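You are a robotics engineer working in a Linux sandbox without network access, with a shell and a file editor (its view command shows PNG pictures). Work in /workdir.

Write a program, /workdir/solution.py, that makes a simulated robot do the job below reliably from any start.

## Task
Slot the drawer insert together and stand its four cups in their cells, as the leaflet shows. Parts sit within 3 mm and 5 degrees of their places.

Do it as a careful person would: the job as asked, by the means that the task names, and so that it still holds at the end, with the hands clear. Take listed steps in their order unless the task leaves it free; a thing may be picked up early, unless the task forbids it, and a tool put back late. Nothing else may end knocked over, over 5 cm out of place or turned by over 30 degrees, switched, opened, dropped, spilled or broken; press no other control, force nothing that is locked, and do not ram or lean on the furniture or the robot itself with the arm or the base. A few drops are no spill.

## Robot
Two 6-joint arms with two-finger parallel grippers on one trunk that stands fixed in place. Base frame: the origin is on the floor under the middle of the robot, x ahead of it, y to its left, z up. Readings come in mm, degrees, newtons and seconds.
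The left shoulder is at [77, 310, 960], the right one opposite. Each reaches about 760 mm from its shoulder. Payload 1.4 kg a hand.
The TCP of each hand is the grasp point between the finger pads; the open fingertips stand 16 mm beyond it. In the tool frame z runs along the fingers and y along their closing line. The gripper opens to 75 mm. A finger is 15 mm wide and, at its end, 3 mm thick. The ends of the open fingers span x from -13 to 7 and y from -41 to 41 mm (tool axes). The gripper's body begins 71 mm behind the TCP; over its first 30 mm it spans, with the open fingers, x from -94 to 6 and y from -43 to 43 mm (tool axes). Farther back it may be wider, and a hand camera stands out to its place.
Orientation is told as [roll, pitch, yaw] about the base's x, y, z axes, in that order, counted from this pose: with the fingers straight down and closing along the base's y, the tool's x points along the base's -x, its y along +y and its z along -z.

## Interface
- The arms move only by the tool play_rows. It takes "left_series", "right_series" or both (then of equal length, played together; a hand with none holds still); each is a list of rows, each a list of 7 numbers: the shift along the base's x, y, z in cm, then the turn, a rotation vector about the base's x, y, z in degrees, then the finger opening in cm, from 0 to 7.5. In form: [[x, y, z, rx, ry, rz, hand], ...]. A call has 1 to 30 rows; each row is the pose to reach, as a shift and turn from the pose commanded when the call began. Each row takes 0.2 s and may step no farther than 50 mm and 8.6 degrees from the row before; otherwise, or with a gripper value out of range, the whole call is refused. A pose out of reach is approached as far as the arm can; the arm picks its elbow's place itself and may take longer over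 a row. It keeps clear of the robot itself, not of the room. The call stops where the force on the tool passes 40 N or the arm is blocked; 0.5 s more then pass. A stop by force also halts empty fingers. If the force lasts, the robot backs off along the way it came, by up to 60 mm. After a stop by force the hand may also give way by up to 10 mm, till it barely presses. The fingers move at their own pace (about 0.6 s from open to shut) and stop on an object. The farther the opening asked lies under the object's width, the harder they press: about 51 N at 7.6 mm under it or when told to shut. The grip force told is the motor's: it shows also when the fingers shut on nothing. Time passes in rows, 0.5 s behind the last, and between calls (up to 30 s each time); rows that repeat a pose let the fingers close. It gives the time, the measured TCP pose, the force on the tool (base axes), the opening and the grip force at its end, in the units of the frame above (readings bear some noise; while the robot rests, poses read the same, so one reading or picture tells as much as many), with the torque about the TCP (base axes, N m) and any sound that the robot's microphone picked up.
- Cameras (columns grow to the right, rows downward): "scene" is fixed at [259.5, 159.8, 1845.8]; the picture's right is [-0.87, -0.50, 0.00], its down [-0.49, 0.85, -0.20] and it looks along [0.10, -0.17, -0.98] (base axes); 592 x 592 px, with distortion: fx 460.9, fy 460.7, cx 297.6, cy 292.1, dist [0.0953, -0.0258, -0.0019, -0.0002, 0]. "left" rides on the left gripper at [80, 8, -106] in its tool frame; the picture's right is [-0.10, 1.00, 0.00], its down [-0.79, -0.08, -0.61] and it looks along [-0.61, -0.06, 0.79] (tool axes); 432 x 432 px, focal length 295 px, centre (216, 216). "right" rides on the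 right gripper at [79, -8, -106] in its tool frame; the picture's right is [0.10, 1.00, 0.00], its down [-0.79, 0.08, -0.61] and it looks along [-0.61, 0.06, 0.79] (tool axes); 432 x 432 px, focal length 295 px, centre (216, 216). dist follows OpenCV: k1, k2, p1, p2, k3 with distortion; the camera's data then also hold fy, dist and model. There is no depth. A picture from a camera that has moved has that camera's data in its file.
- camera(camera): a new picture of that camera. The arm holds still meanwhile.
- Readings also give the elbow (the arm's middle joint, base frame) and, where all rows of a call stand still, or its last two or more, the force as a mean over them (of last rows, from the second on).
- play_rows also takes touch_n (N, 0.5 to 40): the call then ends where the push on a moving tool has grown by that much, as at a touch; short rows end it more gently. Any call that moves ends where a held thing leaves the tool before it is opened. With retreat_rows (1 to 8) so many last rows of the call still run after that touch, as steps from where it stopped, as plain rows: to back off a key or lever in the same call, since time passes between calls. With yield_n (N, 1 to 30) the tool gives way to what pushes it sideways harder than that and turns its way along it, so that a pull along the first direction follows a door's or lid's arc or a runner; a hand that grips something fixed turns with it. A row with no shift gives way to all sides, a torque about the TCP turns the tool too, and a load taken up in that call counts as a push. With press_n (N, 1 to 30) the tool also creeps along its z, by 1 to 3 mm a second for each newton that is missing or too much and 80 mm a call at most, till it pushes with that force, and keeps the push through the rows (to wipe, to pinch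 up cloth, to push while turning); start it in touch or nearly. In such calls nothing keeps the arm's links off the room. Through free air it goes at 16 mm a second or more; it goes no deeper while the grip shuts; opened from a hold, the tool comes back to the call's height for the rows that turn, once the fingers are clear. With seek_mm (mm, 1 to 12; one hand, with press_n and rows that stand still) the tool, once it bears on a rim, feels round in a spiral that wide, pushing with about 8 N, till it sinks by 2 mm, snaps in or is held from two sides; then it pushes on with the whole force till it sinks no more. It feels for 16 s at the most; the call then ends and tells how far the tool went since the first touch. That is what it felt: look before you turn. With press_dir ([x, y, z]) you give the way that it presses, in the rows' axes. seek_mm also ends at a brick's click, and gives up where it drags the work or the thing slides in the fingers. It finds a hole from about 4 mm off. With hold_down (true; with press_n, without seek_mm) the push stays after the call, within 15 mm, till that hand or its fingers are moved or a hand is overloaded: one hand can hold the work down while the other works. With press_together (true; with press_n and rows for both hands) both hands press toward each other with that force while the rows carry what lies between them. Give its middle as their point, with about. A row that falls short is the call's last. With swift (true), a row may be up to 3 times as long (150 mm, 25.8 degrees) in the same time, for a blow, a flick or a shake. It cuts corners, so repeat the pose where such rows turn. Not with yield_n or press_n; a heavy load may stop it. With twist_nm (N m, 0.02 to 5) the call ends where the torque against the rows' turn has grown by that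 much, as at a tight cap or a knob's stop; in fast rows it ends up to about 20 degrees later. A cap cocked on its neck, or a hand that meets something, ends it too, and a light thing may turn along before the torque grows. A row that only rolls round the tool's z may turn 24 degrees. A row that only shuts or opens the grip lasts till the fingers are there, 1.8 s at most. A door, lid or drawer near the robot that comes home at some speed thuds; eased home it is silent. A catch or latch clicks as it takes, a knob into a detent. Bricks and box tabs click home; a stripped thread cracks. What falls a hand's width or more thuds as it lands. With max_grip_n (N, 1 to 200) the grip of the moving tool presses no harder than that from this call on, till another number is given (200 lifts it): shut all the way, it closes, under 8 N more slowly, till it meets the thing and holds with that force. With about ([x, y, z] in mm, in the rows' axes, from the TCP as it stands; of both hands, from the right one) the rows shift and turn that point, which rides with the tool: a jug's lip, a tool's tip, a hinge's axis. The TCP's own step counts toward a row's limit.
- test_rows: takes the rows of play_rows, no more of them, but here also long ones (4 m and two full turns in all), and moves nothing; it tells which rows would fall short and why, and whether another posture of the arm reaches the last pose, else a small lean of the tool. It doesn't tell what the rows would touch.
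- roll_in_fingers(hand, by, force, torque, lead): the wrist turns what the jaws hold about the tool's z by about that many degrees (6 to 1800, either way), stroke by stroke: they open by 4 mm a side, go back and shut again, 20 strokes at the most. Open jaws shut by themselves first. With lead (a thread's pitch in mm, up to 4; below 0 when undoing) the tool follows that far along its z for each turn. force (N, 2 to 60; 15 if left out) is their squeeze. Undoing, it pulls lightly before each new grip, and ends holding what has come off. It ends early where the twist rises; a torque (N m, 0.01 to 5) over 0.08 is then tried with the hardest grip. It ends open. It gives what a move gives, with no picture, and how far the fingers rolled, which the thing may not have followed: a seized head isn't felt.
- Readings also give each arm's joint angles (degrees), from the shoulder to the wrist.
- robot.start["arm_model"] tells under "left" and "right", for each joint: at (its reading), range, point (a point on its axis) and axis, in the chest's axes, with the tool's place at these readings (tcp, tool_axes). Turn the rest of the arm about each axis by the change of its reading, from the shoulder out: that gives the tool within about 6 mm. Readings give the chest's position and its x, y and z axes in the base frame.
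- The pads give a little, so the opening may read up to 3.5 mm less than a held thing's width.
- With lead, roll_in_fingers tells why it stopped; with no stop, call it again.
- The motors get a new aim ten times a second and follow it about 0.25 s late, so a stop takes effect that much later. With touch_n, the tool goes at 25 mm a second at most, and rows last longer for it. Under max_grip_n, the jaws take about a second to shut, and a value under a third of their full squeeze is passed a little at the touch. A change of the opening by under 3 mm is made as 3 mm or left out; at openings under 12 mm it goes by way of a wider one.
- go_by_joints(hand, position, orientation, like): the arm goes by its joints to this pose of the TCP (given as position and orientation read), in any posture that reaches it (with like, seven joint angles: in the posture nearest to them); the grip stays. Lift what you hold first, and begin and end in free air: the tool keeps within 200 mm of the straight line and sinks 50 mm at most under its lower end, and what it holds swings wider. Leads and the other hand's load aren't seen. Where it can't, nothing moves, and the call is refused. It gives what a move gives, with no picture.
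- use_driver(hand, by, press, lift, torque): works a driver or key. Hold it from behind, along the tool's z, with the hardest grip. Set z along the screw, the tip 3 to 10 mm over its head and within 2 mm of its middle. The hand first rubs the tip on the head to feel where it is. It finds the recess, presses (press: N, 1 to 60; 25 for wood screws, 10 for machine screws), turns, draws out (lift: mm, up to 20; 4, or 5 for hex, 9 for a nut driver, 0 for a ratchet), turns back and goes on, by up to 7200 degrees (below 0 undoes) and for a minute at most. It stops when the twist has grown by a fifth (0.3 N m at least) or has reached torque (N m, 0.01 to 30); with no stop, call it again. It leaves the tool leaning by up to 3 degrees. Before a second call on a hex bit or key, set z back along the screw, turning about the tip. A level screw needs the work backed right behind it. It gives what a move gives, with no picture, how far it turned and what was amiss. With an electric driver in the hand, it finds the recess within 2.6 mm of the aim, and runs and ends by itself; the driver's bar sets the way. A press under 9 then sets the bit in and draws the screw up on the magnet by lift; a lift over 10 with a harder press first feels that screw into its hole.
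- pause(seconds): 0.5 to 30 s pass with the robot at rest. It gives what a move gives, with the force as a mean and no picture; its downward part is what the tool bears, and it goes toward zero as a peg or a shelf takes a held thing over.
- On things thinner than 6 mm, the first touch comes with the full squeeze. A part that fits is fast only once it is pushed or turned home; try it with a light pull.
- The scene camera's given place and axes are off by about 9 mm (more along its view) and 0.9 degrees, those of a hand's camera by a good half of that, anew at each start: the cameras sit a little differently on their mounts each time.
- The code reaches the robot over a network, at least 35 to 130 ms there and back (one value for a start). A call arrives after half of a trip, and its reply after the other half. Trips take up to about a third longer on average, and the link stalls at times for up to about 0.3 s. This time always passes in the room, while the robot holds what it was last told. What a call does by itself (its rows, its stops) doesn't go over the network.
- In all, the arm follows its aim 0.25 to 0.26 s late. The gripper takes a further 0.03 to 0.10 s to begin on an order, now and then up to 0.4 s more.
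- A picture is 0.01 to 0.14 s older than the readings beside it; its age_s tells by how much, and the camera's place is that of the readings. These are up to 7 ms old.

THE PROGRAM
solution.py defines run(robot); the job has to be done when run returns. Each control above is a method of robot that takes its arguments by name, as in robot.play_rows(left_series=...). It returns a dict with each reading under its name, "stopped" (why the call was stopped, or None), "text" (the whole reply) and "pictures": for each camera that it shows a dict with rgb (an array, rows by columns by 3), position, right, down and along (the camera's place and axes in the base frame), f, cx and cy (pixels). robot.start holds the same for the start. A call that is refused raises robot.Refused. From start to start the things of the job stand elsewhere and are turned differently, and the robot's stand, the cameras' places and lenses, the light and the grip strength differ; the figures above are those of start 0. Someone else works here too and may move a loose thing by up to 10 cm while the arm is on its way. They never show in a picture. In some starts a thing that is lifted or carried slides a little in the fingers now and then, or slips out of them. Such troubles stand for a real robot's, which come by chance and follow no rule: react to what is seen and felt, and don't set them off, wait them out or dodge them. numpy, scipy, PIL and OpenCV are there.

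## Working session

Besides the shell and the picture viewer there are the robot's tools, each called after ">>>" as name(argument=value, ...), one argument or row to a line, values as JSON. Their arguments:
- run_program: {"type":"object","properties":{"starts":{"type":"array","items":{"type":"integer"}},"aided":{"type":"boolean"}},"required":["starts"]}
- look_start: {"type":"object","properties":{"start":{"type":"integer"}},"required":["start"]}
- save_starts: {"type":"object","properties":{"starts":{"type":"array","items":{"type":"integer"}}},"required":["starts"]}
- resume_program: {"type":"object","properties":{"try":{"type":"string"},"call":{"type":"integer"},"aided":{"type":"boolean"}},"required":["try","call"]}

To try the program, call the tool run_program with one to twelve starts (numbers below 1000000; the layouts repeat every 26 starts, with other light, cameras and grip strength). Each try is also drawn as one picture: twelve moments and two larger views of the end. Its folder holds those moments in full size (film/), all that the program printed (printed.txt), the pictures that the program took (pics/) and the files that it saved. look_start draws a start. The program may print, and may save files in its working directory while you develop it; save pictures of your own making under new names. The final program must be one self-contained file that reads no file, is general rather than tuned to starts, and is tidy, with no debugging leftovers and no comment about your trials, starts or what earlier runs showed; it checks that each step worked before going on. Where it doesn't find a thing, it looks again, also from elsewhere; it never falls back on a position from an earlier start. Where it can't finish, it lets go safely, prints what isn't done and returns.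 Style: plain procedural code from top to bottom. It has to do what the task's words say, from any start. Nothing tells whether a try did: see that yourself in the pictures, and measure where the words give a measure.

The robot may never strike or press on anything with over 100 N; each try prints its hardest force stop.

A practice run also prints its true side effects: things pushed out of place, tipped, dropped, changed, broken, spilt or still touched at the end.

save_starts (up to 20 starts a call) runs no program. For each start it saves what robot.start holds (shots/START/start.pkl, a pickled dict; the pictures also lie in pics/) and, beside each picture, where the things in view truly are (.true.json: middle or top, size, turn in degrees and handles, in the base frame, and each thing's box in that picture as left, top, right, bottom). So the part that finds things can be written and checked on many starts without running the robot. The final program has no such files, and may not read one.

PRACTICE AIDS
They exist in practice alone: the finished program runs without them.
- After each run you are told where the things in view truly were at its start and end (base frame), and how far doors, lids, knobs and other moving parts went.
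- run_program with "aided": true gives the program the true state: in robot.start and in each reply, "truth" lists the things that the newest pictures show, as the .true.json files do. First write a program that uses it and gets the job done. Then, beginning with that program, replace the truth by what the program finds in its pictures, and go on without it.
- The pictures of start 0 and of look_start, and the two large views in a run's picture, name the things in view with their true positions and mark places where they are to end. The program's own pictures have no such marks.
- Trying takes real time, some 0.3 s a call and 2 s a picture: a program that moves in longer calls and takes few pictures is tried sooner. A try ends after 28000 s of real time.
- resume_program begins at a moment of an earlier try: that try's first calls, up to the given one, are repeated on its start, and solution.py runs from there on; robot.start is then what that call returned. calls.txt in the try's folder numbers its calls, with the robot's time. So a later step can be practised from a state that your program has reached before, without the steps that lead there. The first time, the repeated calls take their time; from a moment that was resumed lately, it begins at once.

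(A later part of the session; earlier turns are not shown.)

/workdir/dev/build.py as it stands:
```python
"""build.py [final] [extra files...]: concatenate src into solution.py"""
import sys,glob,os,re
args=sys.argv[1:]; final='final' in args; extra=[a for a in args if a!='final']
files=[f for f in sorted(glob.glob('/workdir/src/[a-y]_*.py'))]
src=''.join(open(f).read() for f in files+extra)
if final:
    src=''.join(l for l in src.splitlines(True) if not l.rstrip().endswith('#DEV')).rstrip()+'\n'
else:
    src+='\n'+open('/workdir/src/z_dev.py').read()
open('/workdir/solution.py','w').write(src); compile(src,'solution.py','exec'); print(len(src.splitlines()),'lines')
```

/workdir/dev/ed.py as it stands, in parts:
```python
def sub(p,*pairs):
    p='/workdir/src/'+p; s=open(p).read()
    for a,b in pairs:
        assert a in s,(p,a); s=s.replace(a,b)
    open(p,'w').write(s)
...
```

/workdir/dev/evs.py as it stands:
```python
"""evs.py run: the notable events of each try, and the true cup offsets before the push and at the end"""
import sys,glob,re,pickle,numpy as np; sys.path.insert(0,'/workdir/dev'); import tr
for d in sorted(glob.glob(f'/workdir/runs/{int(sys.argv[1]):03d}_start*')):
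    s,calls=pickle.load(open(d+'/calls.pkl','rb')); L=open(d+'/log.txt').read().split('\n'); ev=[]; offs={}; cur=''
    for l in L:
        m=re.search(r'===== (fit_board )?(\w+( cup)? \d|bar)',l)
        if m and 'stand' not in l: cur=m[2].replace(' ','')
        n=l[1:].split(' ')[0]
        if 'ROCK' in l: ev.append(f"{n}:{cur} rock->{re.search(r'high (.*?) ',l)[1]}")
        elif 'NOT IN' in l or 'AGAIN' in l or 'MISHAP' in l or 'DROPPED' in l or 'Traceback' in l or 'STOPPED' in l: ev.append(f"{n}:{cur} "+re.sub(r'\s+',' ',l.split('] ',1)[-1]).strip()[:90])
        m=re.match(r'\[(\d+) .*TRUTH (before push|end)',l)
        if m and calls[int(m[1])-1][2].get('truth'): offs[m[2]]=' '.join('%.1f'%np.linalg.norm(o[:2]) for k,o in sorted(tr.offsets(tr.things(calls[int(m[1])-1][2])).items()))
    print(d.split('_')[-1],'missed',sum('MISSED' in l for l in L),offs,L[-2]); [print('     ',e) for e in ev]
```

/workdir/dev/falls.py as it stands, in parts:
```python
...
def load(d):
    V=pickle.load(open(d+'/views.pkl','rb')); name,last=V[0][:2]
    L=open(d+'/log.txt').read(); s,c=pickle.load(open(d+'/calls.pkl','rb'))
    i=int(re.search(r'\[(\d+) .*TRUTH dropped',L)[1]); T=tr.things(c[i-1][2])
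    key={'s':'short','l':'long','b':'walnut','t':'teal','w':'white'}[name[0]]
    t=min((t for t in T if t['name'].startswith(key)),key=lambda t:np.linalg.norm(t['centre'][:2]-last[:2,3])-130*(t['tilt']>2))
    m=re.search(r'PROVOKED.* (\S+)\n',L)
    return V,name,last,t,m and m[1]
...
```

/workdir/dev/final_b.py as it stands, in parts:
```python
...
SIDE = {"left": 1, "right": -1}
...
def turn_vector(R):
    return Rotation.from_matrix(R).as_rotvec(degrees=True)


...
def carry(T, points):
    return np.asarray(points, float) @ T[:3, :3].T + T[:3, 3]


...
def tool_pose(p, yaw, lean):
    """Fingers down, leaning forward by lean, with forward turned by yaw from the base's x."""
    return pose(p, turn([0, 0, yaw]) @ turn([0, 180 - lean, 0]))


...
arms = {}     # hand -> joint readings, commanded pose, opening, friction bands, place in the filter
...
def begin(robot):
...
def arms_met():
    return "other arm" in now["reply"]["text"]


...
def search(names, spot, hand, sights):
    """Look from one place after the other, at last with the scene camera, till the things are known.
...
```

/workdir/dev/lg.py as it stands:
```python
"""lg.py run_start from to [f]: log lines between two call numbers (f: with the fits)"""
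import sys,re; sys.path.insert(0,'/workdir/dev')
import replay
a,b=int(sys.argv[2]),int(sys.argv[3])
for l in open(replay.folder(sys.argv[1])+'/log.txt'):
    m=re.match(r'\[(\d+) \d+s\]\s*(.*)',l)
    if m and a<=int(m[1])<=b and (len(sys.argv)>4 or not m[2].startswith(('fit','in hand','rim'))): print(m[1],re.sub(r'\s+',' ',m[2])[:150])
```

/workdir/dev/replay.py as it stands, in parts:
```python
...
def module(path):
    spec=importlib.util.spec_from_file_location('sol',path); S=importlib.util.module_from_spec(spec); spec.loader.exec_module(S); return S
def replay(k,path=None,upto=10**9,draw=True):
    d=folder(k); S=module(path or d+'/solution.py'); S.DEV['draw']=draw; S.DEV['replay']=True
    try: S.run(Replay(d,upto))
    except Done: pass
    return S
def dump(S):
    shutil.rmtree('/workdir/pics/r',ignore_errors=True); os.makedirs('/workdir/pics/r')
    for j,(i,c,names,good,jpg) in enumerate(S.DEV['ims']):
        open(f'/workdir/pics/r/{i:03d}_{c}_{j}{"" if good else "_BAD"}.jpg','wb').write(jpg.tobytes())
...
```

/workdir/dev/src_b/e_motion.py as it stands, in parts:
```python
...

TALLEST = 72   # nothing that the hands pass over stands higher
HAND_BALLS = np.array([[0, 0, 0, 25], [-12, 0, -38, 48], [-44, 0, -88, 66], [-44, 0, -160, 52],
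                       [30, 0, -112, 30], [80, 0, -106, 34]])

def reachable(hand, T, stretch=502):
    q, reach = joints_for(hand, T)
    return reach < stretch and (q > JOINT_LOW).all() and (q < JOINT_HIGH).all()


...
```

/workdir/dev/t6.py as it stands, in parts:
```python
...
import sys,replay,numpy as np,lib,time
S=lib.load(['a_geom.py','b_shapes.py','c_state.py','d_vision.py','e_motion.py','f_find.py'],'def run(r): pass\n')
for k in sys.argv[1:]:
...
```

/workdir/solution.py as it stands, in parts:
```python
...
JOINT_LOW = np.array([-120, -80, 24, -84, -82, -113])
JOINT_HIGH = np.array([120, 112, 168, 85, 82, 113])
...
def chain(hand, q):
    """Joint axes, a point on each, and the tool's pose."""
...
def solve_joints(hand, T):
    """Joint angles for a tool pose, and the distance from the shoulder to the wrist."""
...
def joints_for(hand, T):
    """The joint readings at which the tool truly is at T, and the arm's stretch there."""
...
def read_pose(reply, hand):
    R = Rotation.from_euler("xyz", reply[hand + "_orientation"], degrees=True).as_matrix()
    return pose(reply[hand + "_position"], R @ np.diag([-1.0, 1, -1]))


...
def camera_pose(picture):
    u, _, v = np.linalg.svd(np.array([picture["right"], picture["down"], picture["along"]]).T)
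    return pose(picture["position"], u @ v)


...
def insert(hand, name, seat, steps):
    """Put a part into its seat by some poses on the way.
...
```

```bash
cd /workdir; sed -n 84,168p runs/038_start284/calls.txt | awk '{printf "%s:%s%s ", $1, $2, substr($4,1,2)}'; echo; ls runs/038_start284/pics | grep png | tail -32 | tr '\n' ' '; python3 dev/evs.py 39; python3 dev/sl.py 39 all | tr '\n' ' '; cat dev/mt.py | head -20
```

```text
84:142.3pl 85:142.3ca 86:147.5pl 87:147.5ca 88:150.0pl 89:150.0ca 90:152.2pl 91:154.6pl 92:155.8pl 93:158.1pl 94:161.2pl 95:163.3pa 96:166.0pl 97:168.0pl 98:171.2pl 99:171.2ca 100:173.9pl 101:173.9ca 102:177.0pl 103:177.0ca 104:180.2pl 105:180.3ca 106:184.1pl 107:184.1ca 108:186.9pl 109:186.9ca 110:189.4pl 111:190.8pl 112:192.0pl 113:194.1pl 114:195.3pl 115:196.7pl 116:198.0pl 117:199.4pl 118:200.7pl 119:201.9pl 120:204.3pl 121:206.0pl 122:208.6pl 123:210.6pl 124:212.1pl 125:212.2ca 126:215.2pl 127:215.2ca 128:218.0pl 129:219.4pl 130:221.8pl 131:222.9pl 132:224.1pl 133:225.3pl 134:226.4pl 135:228.8pl 136:230.5pl 137:233.1pl 138:235.1pl 139:240.1pl 140:245.0pl 141:245.1ca 142:247.5pl 143:247.6ca 144:249.4pl 145:250.8pl 146:252.0pl 147:253.1pl 148:254.3pl 149:257.1pl 150:258.2pl 151:259.4pl 152:260.6pl 153:261.7pl 154:264.5pl 155:268.2pl 156:269.6pl 157:271.8pl 158:274.3pl 159:276.5pl 160:279.6pl 161:279.7ca 162:282.4pl 163:282.5ca 164:286.5pl 165:291.5pl 166:291.6ca 167:293.3pl 168:298.3pl 
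073_right.png 074_left.png 079_right.png 080_left.png 082_right.png 083_left.png 085_right.png 086_left.png 089_right.png 090_left.png 092_right.png 093_left.png 095_right.png 096_left.png 099_right.png 100_left.png 104_right.png 107_left.png 110_left.png 122_left.png 124_left.png 127_left.png 129_left.png 131_left.png 134_left.png 152_left.png 154_left.png 170_left.png 173_left.png 193_left.png 195_left.png 199_right.png start284 missed 6 {'before push': '1.2 1.4 1.8 2.6', 'end': '1.8 1.1 0.9 2.2'} cpu 173
      534:tealcup2 AGAIN seat teal cup 2 [-2.08 1.11 0.06] [0.01 0.03 0.02] True
      537:tealcup2 AGAIN seat teal cup 2 [-1.48 1.22 0.01] [0.07 0.16 0.42] True
start285 missed 4 {'before push': '0.6 0.6 0.6 0.9', 'end': '0.6 0.6 0.6 0.9'} cpu 139
      16:shift_frame4 MISHAP the frame is not where it was
start284   27 short 1 | LIFTED -1 0°   72 short 2 | SLID 14 0° stands[([532.0, 381.0, 775.0], 5)] LIFTED -7 -4°   131 long 1 | LIFTED -2 -0°   178 long 2 | LIFTED -0 0°   225 long 3 | LIFTED -0 0°   273 bar | LIFTED 2 2° <534 AGAIN seat teal cup 2 [-2.08 1.11 0.06] [0.01 0.03 0.02] Tru> <537 AGAIN seat teal cup 2 [-1.48 1.22 0.01] [0.07 0.16 0.42] Tru> start285 <16 MISHAP the frame is not where it was>   39 short 1 | LIFTED -0 0°   88 short 2 | LIFTED -2 0°   135 long 1 | LIFTED -1 0°   203 long 2 | LIFTED -2 -0°   272 long 3 | LIFTED -2 0°   338 bar | LIFTED -2 0° import sys,cv2,numpy as np,glob,os
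def mont(files,out,cols=3,size=432,crop=None):
    ims=[]
    for f in files:
        im=cv2.imread(f) if isinstance(f,str) else f
        im=cv2.resize(im,(size,size),interpolation=cv2.INTER_CUBIC)
        if isinstance(f,str): cv2.putText(im,os.path.basename(f)[:-4],(4,16),0,.5,(0,255,255),1)
        ims.append(im)
    while len(ims)%cols: ims.append(np.zeros_like(ims[0]))
    cv2.imwrite(out,np.vstack([np.hstack(ims[i:i+cols]) for i in range(0,len(ims),cols)]))
if __name__=='__main__':
    mont(sys.argv[3:],'/workdir/pics/m.png',int(sys.argv[1]),int(sys.argv[2]))
```

```bash
cd /workdir; python3 dev/lg.py 39_284 28 45 f | cut -c1-150;  python3 dev/lg.py 39_284 72 112 f | cut -c1-150; cd runs/038_start284/pics; python3 /workdir/dev/mt.py 3 400 107_left.png 110_left.png 122_left.png 124_left.png 131_left.png 134_left.png
```

```text
29 fit left u2.1 rack:192/234 short1:50/64
31 fit left u1.4 rack:171/215 short1:56/67
34 grip short 1 [ 1.11 0.42 -0.24 -0.03 0.1 -0.01] gap 5.20 53.10
35 view right 70 65 370
37 fit right u1.2 rack:241/263 short1:55/67
37 LIFTED ['rack', 'short 1'] -0.80 0.00 gap 5.20
38 TRUTH lifted short 1
38 parks right -103.71
40 view right 35 60 341.00
42 fit right u1.4 frame:129/135 short1:46/63
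43 fit left u2.8 frame:70/82 short1:12/18
45 fit right u0.8 frame:71/75 short1:64/73
72 fit right u1.0 frame:119/122 short1:67/85
72 SEAT short 1 [0.16 0.11 0.26] [ 0.34 0. -0.07] True
72 ===== fit_board short 2
74 fit left u1.3 rack:140/173 short2:46/61
76 fit left u1.6 rack:145/179 short2:58/69
79 grip short 2 [ 1.27 0.44 -0. -0.23 0.36 -0.24] gap 5.20 53.10
80 view right 70 65 450
82 fit right u3.4 rack:212/234 short2:70/87
82 SLID ['rack', 'short 2'] 13.61 0.23 gap 5.20
83 TRUTH lifted short 2
86 fit right u1.2 rack:158/177 short2:73/92
86 stand ['rack', 'short 2'] [14.91 0.32] [-0.27 -1.48 33.15 -0.44 0.19 -0.19]
88 fit right u1.3 rack:179/196 short2:44/56
88 stand ['rack', 'short 2'] [13.62 0.1 ] [ 0.33 -0.44 17.28 -0.29 -0.07 -0.1 ]
91 TRUTH stands short 2
94 grip short 2 [-0.67 0.3 0.51 -0.09 -0.24 -0.22] gap 5.20 52.90
95 view right 70 65 450
97 fit right u2.0 rack:210/229 short2:53/67
97 LIFTED ['rack', 'short 2'] -6.89 -4.15 gap 5.20
98 TRUTH lifted short 2
98 parks right -125.03
100 view right 35 60 341.00
102 fit right u1.3 frame:167/195 short2:52/65
103 fit left u1.3 frame:136/171 short2:11/16
105 fit right u0.7 frame:118/139 short2:56/70
106 fit left u1.0 frame:126/162 short2:11/16
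106 in hand [10.39 0.08 8.31 0.4 -4.36 0.01]
106 hover [-1.88 0.4 -0.71 -0.15 0.29 0.25] True
108 fit right u1.0 frame:124/146 short2:56/66
109 fit left u1.9 frame:122/159 short2:11/16
109 in hand [10.27 0.09 8.39 0.41 -4.34 -0.01]
109 hover [-1.17 0.17 -1.31 0.06 0.3 -0.14] True
111 fit right u1.1 frame:130/144 short2:60/70
112 fit left u0.9 frame:123/157 short2:12/16
112 in hand [10.22 0.08 8.58 0.4 -4.39 -0.01]
112 step [-0.08 0.17 0.35 0.07 -0.01 0.02] high 0.4 F [0.2 0.8 0.9]
```

View /workdir/pics/m.png

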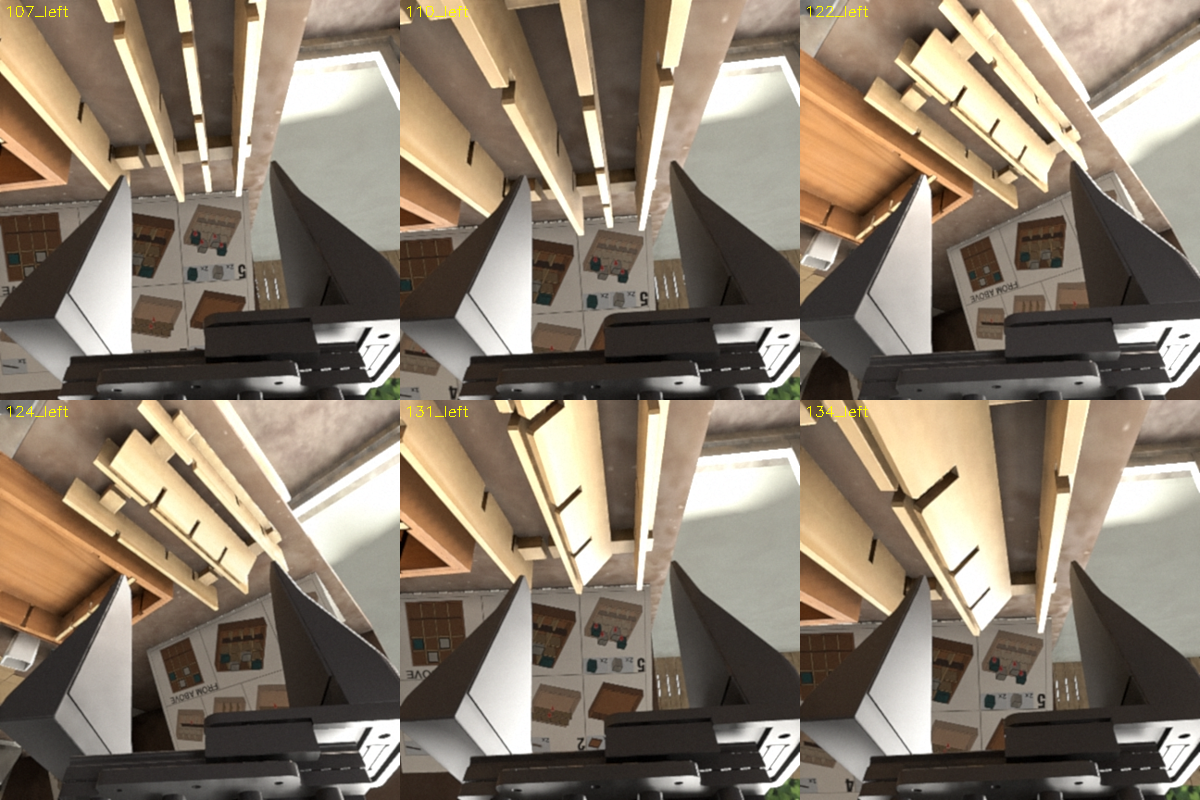

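```bash
cd /workdir; sed -n 575,740p runs/038_start285/calls.txt | awk '{printf "%s:%.1f%s ", $1, $2-p, substr($4,1,1); p=$2}'; echo; ls runs/038_start285/pics | grep png | tail -48 | tr '\n' ' '; grep -v "#DEV$" src/d_vision.py | sed -n '/^def match/,$p'
```

```text
575:990.6c 576:0.7c 577:2.7p 578:0.1c 579:0.7c 580:1.6p 581:1.1p 582:1.1p 583:0.2c 584:0.7c 585:1.6p 586:1.1p 587:1.1p 588:0.2c 589:0.7c 590:1.6p 591:1.1p 592:1.1p 593:0.1c 594:0.7c 595:1.6p 596:1.1p 597:1.0p 598:0.3c 599:0.6c 600:2.4p 601:3.1p 602:1.8p 603:0.2c 604:3.9p 605:0.2c 606:5.2p 607:4.7p 608:0.1c 609:6.0p 610:4.9p 611:0.1c 612:3.1p 613:0.1c 614:2.3p 615:1.3p 616:1.5p 617:1.1p 618:1.1p 619:1.1p 620:1.1p 621:1.1p 622:1.1p 623:3.0p 624:1.7p 625:1.9p 626:0.1c 627:3.1p 628:0.2c 629:2.4p 630:1.3p 631:1.3p 632:1.2p 633:1.3p 634:1.5p 635:1.1p 636:1.1p 637:1.1p 638:1.1p 639:1.0p 640:1.1p 641:3.2p 642:1.7p 643:1.9p 644:0.1c 645:3.1p 646:0.2c 647:2.4p 648:1.2p 649:1.3p 650:1.5p 651:1.5p 652:1.5p 653:1.1p 654:1.1p 655:1.0p 656:1.1p 657:1.1p 658:1.1p 659:3.1p 660:1.6p 661:1.9p 662:0.2c 663:3.0p 664:0.2c 665:2.4p 666:1.3p 667:1.2p 668:1.4p 669:1.2p 670:1.5p 671:1.1p 672:1.1p 673:1.0p 674:1.1p 675:1.1p 676:1.1p 677:3.1p 678:1.6p 679:1.9p 680:0.2c 681:3.1p 682:0.1c 683:2.4p 684:1.2p 685:1.3p 686:1.5p 687:1.4p 688:1.5p 689:1.1p 690:1.1p 691:1.1p 692:1.1p 693:1.1p 694:1.0p 695:3.1p 696:1.6p 697:4.9p 698:5.1p 699:0.1c 700:2.7p 701:0.1c 702:2.5p 703:2.5p 704:1.3p 705:2.5p 706:5.1p 707:1.7p 708:1.8p 709:2.7p 710:1.8p 711:3.1p 712:0.2c 713:2.3p 714:3.1p 715:0.2c 716:2.8p 717:0.2c 718:2.4p 719:1.3p 720:1.2p 721:1.4p 722:2.5p 723:1.2p 724:1.3p 725:1.3p 726:2.4p 727:1.7p 728:1.7p 729:1.9p 730:2.6p 731:1.9p 732:3.0p 733:0.2c 734:2.5p 735:0.2c 736:5.2p 737:4.5p 738:0.2c 739:2.3p 740:4.5p 
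590_right.png 592_right.png 603_right.png 606_left.png 607_right.png 612_left.png 613_right.png 617_left.png 618_right.png 620_left.png 621_right.png 623_left.png 624_right.png 626_left.png 627_right.png 629_left.png 630_right.png 632_left.png 633_right.png 637_left.png 638_right.png 642_left.png 643_right.png 647_left.png 648_right.png 652_left.png 653_right.png 658_left.png 660_right.png 663_left.png 666_right.png 668_right.png 681_right.png 683_right.png 700_right.png 702_right.png 718_right.png 720_right.png 737_right.png 739_right.png 756_left.png 758_left.png 770_left.png 773_left.png 775_left.png 791_left.png 793_left.png 797_right.png def match(view, names):
    """The best fit of some things, with what stands in them, to a view. The filter stays as it is."""
    owners = {part: name for name in names for part in with_load(name)} | {name: name for name in names}
    H = np.vstack([sensitivity(part, view["camera"]) for part in owners])
    scales, ways = np.linalg.eigh(H @ now["P"] @ H.T)
    basis = now["P"] @ H.T @ ways[:, scales > 1e-6] / np.sqrt(scales[scales > 1e-6])
    slopes = dict(zip(owners, np.split(H @ basis, len(owners))))
    edges = all_edges(view, slopes, now["x"])
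    if edges is None:
        return None
    fits = [fine_fit(view, slopes, basis, u, (4, 2.5)) for u in [np.zeros(basis.shape[1]), *rough_fits(view, edges)]]
    fits = [fit for fit in fits if fit]
    fit = fits and fine_fit(view, slopes, basis, max(fits, key=lambda f: f["score"])["u"], (2, 1.5))
    if not fit:
        return None
    owner = np.array(list(owners.values()))[fit["edges"]["owner"]]
    found = {name: fit["support"][(owner == name) & (fit["edges"]["alone"] | (fit["support"] > 0.4))] for name in names}
    return {**fit, "basis": basis,
            "seen": [name for name, support in found.items() if support.sum() >= 8 and support.mean() >= 0.47],
            "missed": [name for name, support in found.items() if len(support) >= 10 and support.mean() < 0.47]}


def accept(fit):
    basis = fit["basis"]
    now["x"] = now["x"] + basis @ fit["u"]
    now["P"] = now["P"] - basis @ (np.eye(len(fit["u"])) - fit["covariance"]) @ basis.T


def fit_further(view, names, fit):
    """Fit again, allowing that the missed things have moved. If that finds them, the filter allows it too."""
    x, P = now["x"], now["P"]
    best = fit["score"] + 4, fit, x, P
    held = [name for name in fit["missed"] if things[name]["parent"] in HANDS]
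    if any(name not in CUPS and view["camera"].startswith(things[name]["parent"]) for name in held):
        return fit   # a board shows only its edge to the hand that holds it
    for swing, drop in product((0, 13, -13, 26, -26, 39), (0, 20)) if held else [(0, 0)]:
        now.update(x=x.copy(), P=P.copy())
        for name in fit["missed"]:
            if name in held:
                allow_slide(name, 6, 6, swing, drop)
            else:
                loosen(name, [3, 2, 6, 2, 2, 1] if things[name]["parent"] else [20, 20, 0, 0, 0, 7])
        second = match(view, names)
        if second and second["score"] > best[0] and set(second["seen"]) & set(fit["missed"]):
            best = second["score"], second, now["x"], now["P"]
    now.update(x=best[2], P=best[3])
    return best[1]


def observe(view, names):
    """Fit things to a view and tell the filter. Gives those that were seen."""
    names = [name for name in names if known(name)]
    fit = match(view, names) if names else None
    if fit and fit["missed"]:
        fit = fit_further(view, names, fit)
    if fit and fit["missed"]:
        names = [name for name in names if name not in fit["missed"]]
        fit = match(view, names) if names else None
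    if not fit or not fit["seen"]:
        return []
    accept(fit)
    return fit["seen"]


def look(hand, *names):
    return observe(snap(hand), names)
```

```bash
cd /workdir/runs/038_start285/pics; python3 /workdir/dev/mt.py 3 400 652_left.png 653_right.png 668_right.png; cd /workdir; python3 dev/lg.py 39_285 540 600 | cut -c1-150; python3 - <<'E'
import json,glob,sys,numpy as np
sys.path.insert(0,'dev'); import replay
S=replay.module('/workdir/solution.py'); np.set_printoptions(precision=1,suppress=True,linewidth=200)
import pickle
s=pickle.load(open('runs/039_start285/calls.pkl','rb'))[0]
C=np.linalg.inv(S.read_pose(s,'right'))@S.camera_pose(s['pictures']['right'])
print(S.JOINT_LOW,S.JOINT_HIGH)
for n in (624,630,633,638,643,648,653,666,668):
    p=json.load(open(f'runs/038_start285/pics/{n}_right.json')); T=S.camera_pose(p)@np.linalg.inv(C); print(n,T[:3,3],T[:3,2].round(2)*100,*S.solve_joints('right',T))
E
```

```text
541 TRUTH risen teal cup 2
542 SEAT teal cup 2 [ 0.17 -0.04 0.01] [0.04 0.02 0.05] True
542 ===== stand_cup 4
542 ===== white cup 1 [ 686.93 -203.35] [-109.5 30.25]
542 view right 8.76 55 250
544 plan 1 2.8 2.8 right 0 3 40 None
554 grip white cup 1 [-0.42 -0.32 -1.26 0.03 -0.02 -0.04] gap 51.10 39.90
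556 parks left -93.15
558 view left -50 50 372.95
564 hover [-0.73 0.78 0.1 0.22 0.23 0.29] True
569 hover [ 0.73 -1.28 0.32 0.03 0.12 -0.18] True
572 step [-0.76 0.02 -1.39 0.26 0.23 -0.07] high -1.2 F [ 0.9 -0.3 1.6]
575 step [ 1.47 -0.8 -0.72 -0.03 -0.05 -0.06] high -0.7 F [ 4.9 3.8 -1.9]
578 step [-0.26 -0.72 -2.25 -0.31 -0.03 0.11] high -2.1 F [-5.1 -3.7 0.8]
581 step [-0.24 -0.84 -1.75 -0.31 0.07 0.07] high -1.6 F [ 0.7 -1.4 1.9]
585 centre [-1.62 0.19 2.76]
590 centre [-0.37 -0.33 2.95]
590 tilt [ 0.05 0.13 -0.02] tool [-1. -0.]
591 TRUTH held white cup 1
593 TRUTH open white cup 1
596 TRUTH risen white cup 1
597 SEAT white cup 1 [ 0.42 -0.46 0.04] [ 0.02 -0. 0.02] True
597 ===== empty_hands
598 TRUTH before push None
598 ===== shift_frame 532.78
[-120  -80   24  -84  -82 -113] [120 112 168  85  82 113]
624 [307.5 -83.4 869.6] [ 80.   8. -59.] [ 55.   -3.3 148.1  -6.5 -37.8  41.9] 200.7022208226232
630 [315.2 -75.1 854.9] [ 73.   0. -68.] [ 54.    5.3 137.6   5.  -36.1  41.5] 243.06274244459308
633 [315.3 -75.6 854.3] [ 73.   0. -69.] [ 53.9   5.4 137.7   5.  -36.1  41.5] 243.0050807149394
638 [315.3 -75.7 854.1] [ 73.  -0. -69.] [ 53.9   5.4 137.7   4.9 -36.   41.5] 242.8986402455773
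643 [315.3 -75.7 853.8] [ 73.   0. -69.] [ 53.9   5.5 137.7   4.8 -36.   41.5] 242.807058679963
648 [315.2 -75.9 853.6] [ 73.   0. -69.] [ 53.9   5.5 137.8   4.8 -35.9  41.5] 242.57509342214087
653 [315.2 -75.9 853.4] [ 73.   0. -69.] [ 53.9   5.5 137.8   4.8 -35.9  41.5] 242.50538046841237
666 [319. -76. 920.] [ 73.   0. -68.] [ 53.3  -3.  129.   21.1 -35.7  41.1] 276.4870166789151
668 [316.  -72.1 868.7] [ 73.   0. -69.] [ 54.2   3.8 135.3   9.1 -36.2  42.1] 252.3104315448861
```

View /workdir/pics/m.png

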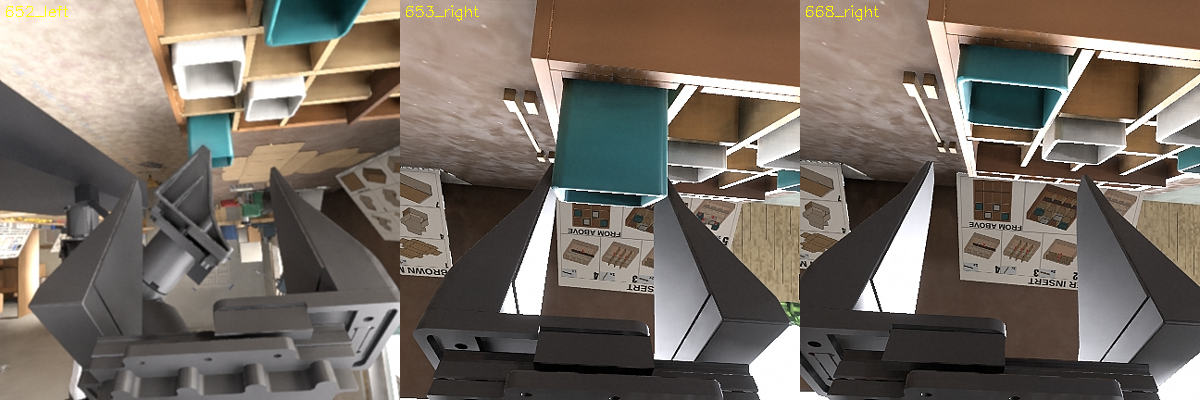

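```bash
cd /workdir; grep -H "robot's body" runs/*/log.txt | cut -c1-30,120-260; grep -h -A3 "===== teal cup 2" runs/036_start1013/log.txt runs/039_start285/log.txt | grep "plan\|====="; grep -v "#DEV$" src/a_geom.py | sed -n '/^def tool_pose/,$p' | head -90
```

```text
runs/016_start155/log.txt:[563ow 11: the arm would meet the robot's body; short by 23.0 mm and 6.0 degrees)"]
runs/016_start155/log.txt:[565ow 11: the arm would meet the robot's body; short by 22.0 mm and 5.0 degrees)"]
[504 822s] ===== teal cup 2 [ 646.56 -336.09] [-109.5   -90.75]
[493 850s] ===== teal cup 2 [ 644.67 -334.98] [-109.5   -90.75]
[495 856s]    plan 1 1.5 1.5 right 3 2 35 None
def tool_pose(p, yaw, lean):
    """Fingers down, leaning forward by lean, with forward turned by yaw from the base's x."""
    return pose(p, turn([0, 0, yaw]) @ turn([0, 180 - lean, 0]))


def corners(box):
    return np.array([[x, y, z] for x in box[:2] for y in box[2:4] for z in box[4:]], float)


# ---------------------------------------------------------------- arm kinematics

AXES = np.array([[0, 0, 1], [0, 1, 0], [0, 1, 0], [0, 1, 0], [-1, 0, 0], [0, 0, 1]], float)
LINKS = np.array([[20, 0, 0], [0, 0, 264], [-60, 0, 245], [0, 0, 74], [0, 0, 0], [44, 0, 166.3]])
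UPPER_ARM, FOREARM, ELBOW_ZERO = 264.0, 252.24, 13.76
JOINT_LOW = np.array([-120, -80, 24, -84, -82, -113])
JOINT_HIGH = np.array([120, 112, 168, 85, 82, 113])


def shoulder_axis(hand):
    return np.array([60.0, 300 * SIDE[hand], 960])


def chain(hand, q):
    """Joint axes, a point on each, and the tool's pose."""
    R, p, axes, points = np.eye(3), shoulder_axis(hand), [], []
    for axis, link, angle in zip(AXES, LINKS, q):
        axes.append(R @ axis)
        points.append(p)
        R = R @ turn(axis * angle)
        p = p + R @ link
    return np.array(axes), np.array(points), pose(p, R)


def solve_joints(hand, T):
    """Joint angles for a tool pose, and the distance from the shoulder to the wrist."""
    x, z = T[:3, 0], T[:3, 2]
    wrist = carry(T, -LINKS[5]) - shoulder_axis(hand)
    swing = np.arctan2(wrist[1], wrist[0])
    out = np.array([np.cos(swing), np.sin(swing), 0])
    across = np.array([-out[1], out[0], 0])
    link = np.array([z @ out, z[2]])
    link /= norm(link)
    end = np.array([norm(wrist[:2]) - LINKS[0, 0], wrist[2]]) - LINKS[3, 2] * link
    bend = np.arccos(np.clip((end @ end - UPPER_ARM ** 2 - FOREARM ** 2) / (2 * UPPER_ARM * FOREARM), -1, 1))
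    lift = np.arctan2(*end) - np.arctan2(FOREARM * np.sin(bend), UPPER_ARM + FOREARM * np.cos(bend))
    hinge = np.cross(across, z)
    q = np.degrees([swing, lift, bend, np.arctan2(*link) % (2 * np.pi) - lift - bend,
                    np.arcsin(z @ across), np.arctan2(np.cross(hinge, x) @ z, hinge @ x)])
    return q + [0, 0, ELBOW_ZERO, -ELBOW_ZERO, 0, 0], norm(end)


def point_jacobian(hand, q, point=(0, 0, 0)):
    """Shift of a point on the tool, and the tool's turn, for one degree of each joint."""
    axes, points, T = chain(hand, q)
    return np.vstack([np.radians(np.cross(axes, carry(T, point) - points)).T, axes.T])


def wrist_load(hand, q):
    """Torque of the hand's weight about each joint (N m), for the three wrist joints only."""
    axes, points, T = chain(hand, q)
    torque = (np.cross(carry(T, [-35, 0, -100]) - points, [0, 0, -0.009]) * axes).sum(1)
    return torque * [0, 0, 0, 1, 1, 1]
```

```bash
cd /workdir; cat > dev/x_body.py <<'E'

def run(robot):
    import pickle
    begin(robot); out = []
    for hand in ("right", "left"):
        origin = arms[hand]["command"]; s = -SIDE[hand]
        for x, y, yaw, z in product((300, 325, 350, 390), (-190, -140, -90, -30, 30, 90, 140), (-30, 0, 30, 60, 90), (813,) if hand == "left" else (813, 880)):
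            poses = [tool_pose((x + 60, s * y, 900), s * yaw, 10)] + [tool_pose((x, s * y, z), s * yaw, lean) for lean in range(10, 61, 5)]
            rows = [[*map(float, (T[:3, 3] - origin[:3, 3]) / 10), *map(float, turn_vector(T[:3, :3] @ origin[:3, :3].T)), 7.2] for T in poses]
            try: text = robot.r.test_rows(**{hand + "_series": rows})["text"]
            except Exception as e: text = "EXC " + str(e)
            out.append((hand, x, y, yaw, z, poses, text))
    pickle.dump(out, open("body.pkl", "wb"))
    print([o[-1] for o in out if "body" in o[-1]][0][:900])
E
python3 dev/build.py dev/x_body.py
```

```text
1924 lines
```

>>> run_program(
  starts=[285],
  aided=true,
)

```text
start 285: the program ran to its end; ended at 64 s after 420 calls; force stops 0; side effects: none; picture: runs/040_start285/film.png
truly, at the start (base frame, mm): insert frame middle [552.0, 7.0, 768.0], turned 94.0 degrees; short divider middle [525.0, 279.0, 765.0], turned 0.0 degrees; short divider middle [525.0, 211.0, 765.0], turned 0.0 degrees; long divider middle [525.0, 313.0, 765.0], turned 0.0 degrees; long divider middle [525.0, 245.0, 765.0], turned 0.0 degrees; long divider middle [525.0, 177.0, 765.0], turned 0.0 degrees; walnut rest bar middle [525.0, -160.0, 757.0], turned 0.0 degrees; teal insert cup middle [497.0, -250.0, 773.0], turned -179.0 degrees; white insert cup middle [396.0, -213.0, 773.0], turned -101.0 degrees; white insert cup middle [691.0, -205.0, 773.0], turned 103.0 degrees; teal insert cup middle [649.0, -336.0, 773.0], turned -113.0 degrees; brown mailer left front ear middle [397.0, -478.0, 741.0], turned to -0.0 degrees (shut 90.0, open 0.0); brown mailer front wall middle [396.0, -600.0, 741.0], turned to 0.0 degrees (shut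 90.0, open 0.0); brown mailer left outer wall middle [490.0, -469.0, 741.0], turned to 0.0 degrees (shut 90.0, open 0.0); brown mailer left wall top middle [490.0, -433.0, 741.0], turned to 0.0 degrees (shut 90.0, open 0.0); brown mailer left inner wall middle [490.0, -398.0, 741.0], turned to 0.0 degrees (shut 90.0, open 0.0)
truly, at the end (base frame, mm): insert frame middle [552.0, 7.0, 768.0], turned 94.0 degrees; short divider middle [525.0, 279.0, 765.0], turned 0.0 degrees; short divider middle [525.0, 211.0, 765.0], turned 0.0 degrees; long divider middle [525.0, 313.0, 765.0], turned 0.0 degrees; long divider middle [525.0, 245.0, 765.0], turned 0.0 degrees; long divider middle [525.0, 177.0, 765.0], turned 0.0 degrees; walnut rest bar middle [525.0, -160.0, 757.0], turned 0.0 degrees; teal insert cup middle [497.0, -250.0, 773.0], turned -179.0 degrees; white insert cup middle [396.0, -213.0, 773.0], turned -101.0 degrees; white insert cup middle [691.0, -205.0, 773.0], turned 103.0 degrees; teal insert cup middle [649.0, -336.0, 773.0], turned -113.0 degrees; brown mailer left front ear middle [397.0, -478.0, 741.0], turned to -0.0 degrees (shut 90.0, open 0.0); brown mailer front wall middle [396.0, -600.0, 741.0], turned to 0.0 degrees (shut 90.0, open 0.0); brown mailer left outer wall middle [490.0, -469.0, 741.0], turned to 0.0 degrees (shut 90.0, open 0.0); brown mailer left wall top middle [490.0, -433.0, 741.0], turned to 0.0 degrees (shut 90.0, open 0.0); brown mailer left inner wall middle [490.0, -398.0, 741.0], turned to 0.0 degrees (shut 90.0, open 0.0)
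truly, parts that move: brown mailer left front ear turns from 90 (shut) to 0 (open) degrees: -0 at the start, -0 to -0 on the way, -0 at the end; brown mailer front wall turns from 90 (shut) to 0 (open) degrees: 0 at the start, 0 to 0 on the way, 0 at the end; brown mailer left outer wall turns from 90 (shut) to 0 (open) degrees: 0 at the start, 0 to 0 on the way, 0 at the end; brown mailer left wall top turns from 90 (shut) to 0 (open) degrees: 0 at the start, 0 to 0 on the way, 0 at the end; brown mailer left inner wall turns from 90 (shut) to 0 (open) degrees: 0 at the start, 0 to 0 on the way, 0 at the end
right hand would fall short: row 8, 9, 10, 11, 12 (row 8: the arm would meet the robot's body; short by 0.0 mm and 6.0 degrees; no clear posture reaches the last pose from here; it does with the tool turned by [-7.0, 4.0, -13.0] degrees about the base axes)
```

```bash
cd /workdir; md5sum solution.py dev/final_b.py; python3 - <<'E'
import pickle,re,sys,numpy as np
sys.path.insert(0,'dev'); import replay
S=replay.module('/workdir/dev/final_b.py'); np.set_printoptions(precision=0,suppress=True,linewidth=200)
out=pickle.load(open('runs/040_start285/body.pkl','rb'))
from collections import Counter
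print(Counter((o[0],re.sub(r'[-\d.]+','N',(re.findall(r'\(row \d+: ([^;]*)',o[-1]) or ['ok'])[0])) for o in out))
for hand,z in (('right',813),):
  for yaw in (-30,0,30,60,90):
    print(hand,z,'yaw',yaw,'first lean that falls short; rows x, columns y -190..140')
    for x in (300,325,350,390):
        L=[]
        for o in out:
            if o[0]==hand and o[1]==x and o[3]==yaw and o[4]==z:
                m=re.search(r'\(row (\d+): ([^;]*)',o[-1]); L.append('  . ' if not m else '%3d%s'%(5*int(m[1]),'b' if 'body' in m[2] else 'a' if 'other arm' in m[2] else 'j'))
        print('   ',x,*L)
E
```

```text
21c722e3820f636f9b4bd1b43ddb7f58  solution.py
dd149edb4405561cf0904d7781b2f615  dev/final_b.py
Counter({('right', 'ok'): 182, ('left', 'ok'): 82, ('right', 'joint N at its end (N is at the shoulder)'): 80, ('left', 'joint N at its end (N is at the shoulder)'): 40, ('right', "the arm would meet the robot's body"): 18, ('left', "the arm would meet the robot's body"): 18})
right 813 yaw -30 first lean that falls short; rows x, columns y -190..140
    300  40b  40b  40b  40b  40b  40b   5j
    325   .    .    .    .    .    5j   5j
    350   .    .    .    .    .    5j   5j
    390   .    .    .    .    5j   5j   5j
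right 813 yaw 0 first lean that falls short; rows x, columns y -190..140
    300  35b  35b  35b  35b  35b  35b   5j
    325   .    .    .    .    .    5j   5j
    350   .    .    .    .    .    5j   5j
    390   .    .    .    .    5j   5j   5j
right 813 yaw 30 first lean that falls short; rows x, columns y -190..140
    300  45b  45b  45b  45b  45b  45b   5j
    325   .    .    .    .    .    5j   5j
    350   .    .    .    .    .    5j   5j
    390   .    .    .    .    5j   5j   5j
right 813 yaw 60 first lean that falls short; rows x, columns y -190..140
    300   .    .    .    .    .    .    5j
    325   .    .    .    .    .    5j   5j
    350   .    .    .    .    .    5j   5j
    390   .    .    .    .    5j   5j   5j
right 813 yaw 90 first lean that falls short; rows x, columns y -190..140
    300   .    .    .    .    .    .    5j
    325   .    .    .    .    .    5j   5j
    350   .    .    .    .    .    5j   5j
    390   .    .    .    .    5j   5j   5j
```

```bash
cd /workdir; python3 - <<'E'
import pickle,re,sys,numpy as np,itertools
sys.path.insert(0,'dev'); import replay
S=replay.module('/workdir/dev/final_b.py'); np.set_printoptions(precision=0,suppress=True,linewidth=200)
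out=pickle.load(open('runs/040_start285/body.pkl','rb')); P=[];B=[]
for hand,x,y,yaw,z,poses,text in out:
    if 'joint' in text: continue
    m=re.search(r'short: row ([\d, ]+)',text); bad=[int(v) for v in re.findall(r'\d+',m[1])] if m else []
    for k,T in enumerate(poses[1:],2):
        P.append(S.carry(T,[80,8*S.SIDE[hand],-106])[::2]); B.append(k in bad)
P=np.array(P);B=np.array(B); print(len(P),B.sum()); res=[]
for X,Z in itertools.product(range(100,190,5),range(760,870,5)):
    d=np.linalg.norm(np.maximum(P-[X,Z],0),axis=1); res.append((d[~B].min()-d[B].max(),X,Z,d[B].max(),d[~B].min()))
for r in sorted(res,reverse=True)[:5]: print(np.round(r,1).tolist())
print('bad',np.unique(P[B].round(),axis=0).tolist())
print('ok near',np.unique(P[~B&(P[:,0]<196)&(P[:,1]<880)].round(),axis=0).tolist())
E
```

```text
3300 180
[2.2, 170.0, 835.0, 20.1, 22.3]
[2.2, 165.0, 835.0, 25.1, 27.3]
[2.2, 160.0, 830.0, 30.1, 32.3]
[2.0, 175.0, 840.0, 15.1, 17.1]
[1.8, 165.0, 830.0, 25.5, 27.3]
bad [[167.0, 808.0], [167.0, 820.0], [168.0, 797.0], [168.0, 831.0], [171.0, 843.0], [174.0, 854.0], [181.0, 808.0], [181.0, 820.0], [182.0, 797.0], [182.0, 831.0], [184.0, 843.0], [189.0, 808.0], [189.0, 820.0], [190.0, 797.0], [190.0, 831.0]]
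ok near [[167.0, 875.0], [168.0, 864.0], [178.0, 865.0], [181.0, 875.0], [182.0, 864.0], [183.0, 875.0], [187.0, 854.0], [189.0, 875.0], [190.0, 864.0], [190.0, 865.0], [192.0, 808.0], [192.0, 820.0], [192.0, 843.0], [192.0, 875.0], [193.0, 797.0], [193.0, 831.0], [193.0, 864.0], [194.0, 875.0], [195.0, 854.0], [196.0, 843.0]]
```

```bash
cd /workdir; python3 - <<'E'
import sys; sys.path.insert(0,'dev')
from ed import *
sub('e_motion.py',
('''TALLEST = 72   # nothing that the hands pass over stands higher
''','''TALLEST = 72   # nothing that the hands pass over stands higher
STAND_EDGE = np.array([160, 830])   # x and z of the upper front edge of the robot's own stand
'''),
('''    q, reach = joints_for(hand, T)
    return reach < stretch and (q > JOINT_LOW).all() and (q < JOINT_HIGH).all()
''','''    """Whether the arm takes that pose short of its full stretch, with its camera clear of the stand."""
    q, reach = joints_for(hand, T)
    lens = carry(chain(hand, q)[2], [80, 8 * SIDE[hand], -106])
    clear = norm(np.maximum(lens[::2] - STAND_EDGE, 0)) > 48
    return clear and reach < stretch and (q > JOINT_LOW).all() and (q < JOINT_HIGH).all()
'''))
E
python3 dev/build.py
python3 - <<'E'
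# how near did earlier commands come to the stand, and in which step?
import pickle,glob,sys,re,numpy as np
sys.path.insert(0,'dev'); import replay
S=replay.module('/workdir/solution.py')
for d in sorted(glob.glob('runs/0[123]*')):
    k=int(d[5:8])
    if k not in(15,16,17,18,19,20,36,39): continue
    try: s,calls=pickle.load(open(d+'/calls.pkl','rb'))
    except Exception: continue
    steps=[(int(l[1:].split()[0]),l.split('=====')[1].strip()[:22]) for l in open(d+'/log.txt') if '=====' in l]; near={}
    for i,(n,kw,rep) in enumerate(calls,1):
        if n!='play_rows': continue
        for h in S.HANDS:
            v=np.linalg.norm(np.maximum(S.carry(S.read_pose(rep,h),[80,8*S.SIDE[h],-106])[::2]-[160,830],0))
            if v<50: st=[t for j,t in steps if j<i][-1]+' '+h[0]; near[st]=min(near.get(st,99),round(v))
    if near: print(d[5:],near)
E
```

```text
1914 lines
016_start155 {'teal cup 2 [ 649.89 -3 r': 41}
017_start181 {'teal cup 2 [ 649.21 -3 r': 43}
020_start259 {'teal cup 2 [ 650.55 -3 r': 46}
036_start1013 {'teal cup 2 [ 646.56 -3 r': 39}
039_start285 {'teal cup 2 [ 644.67 -3 r': 43}
```

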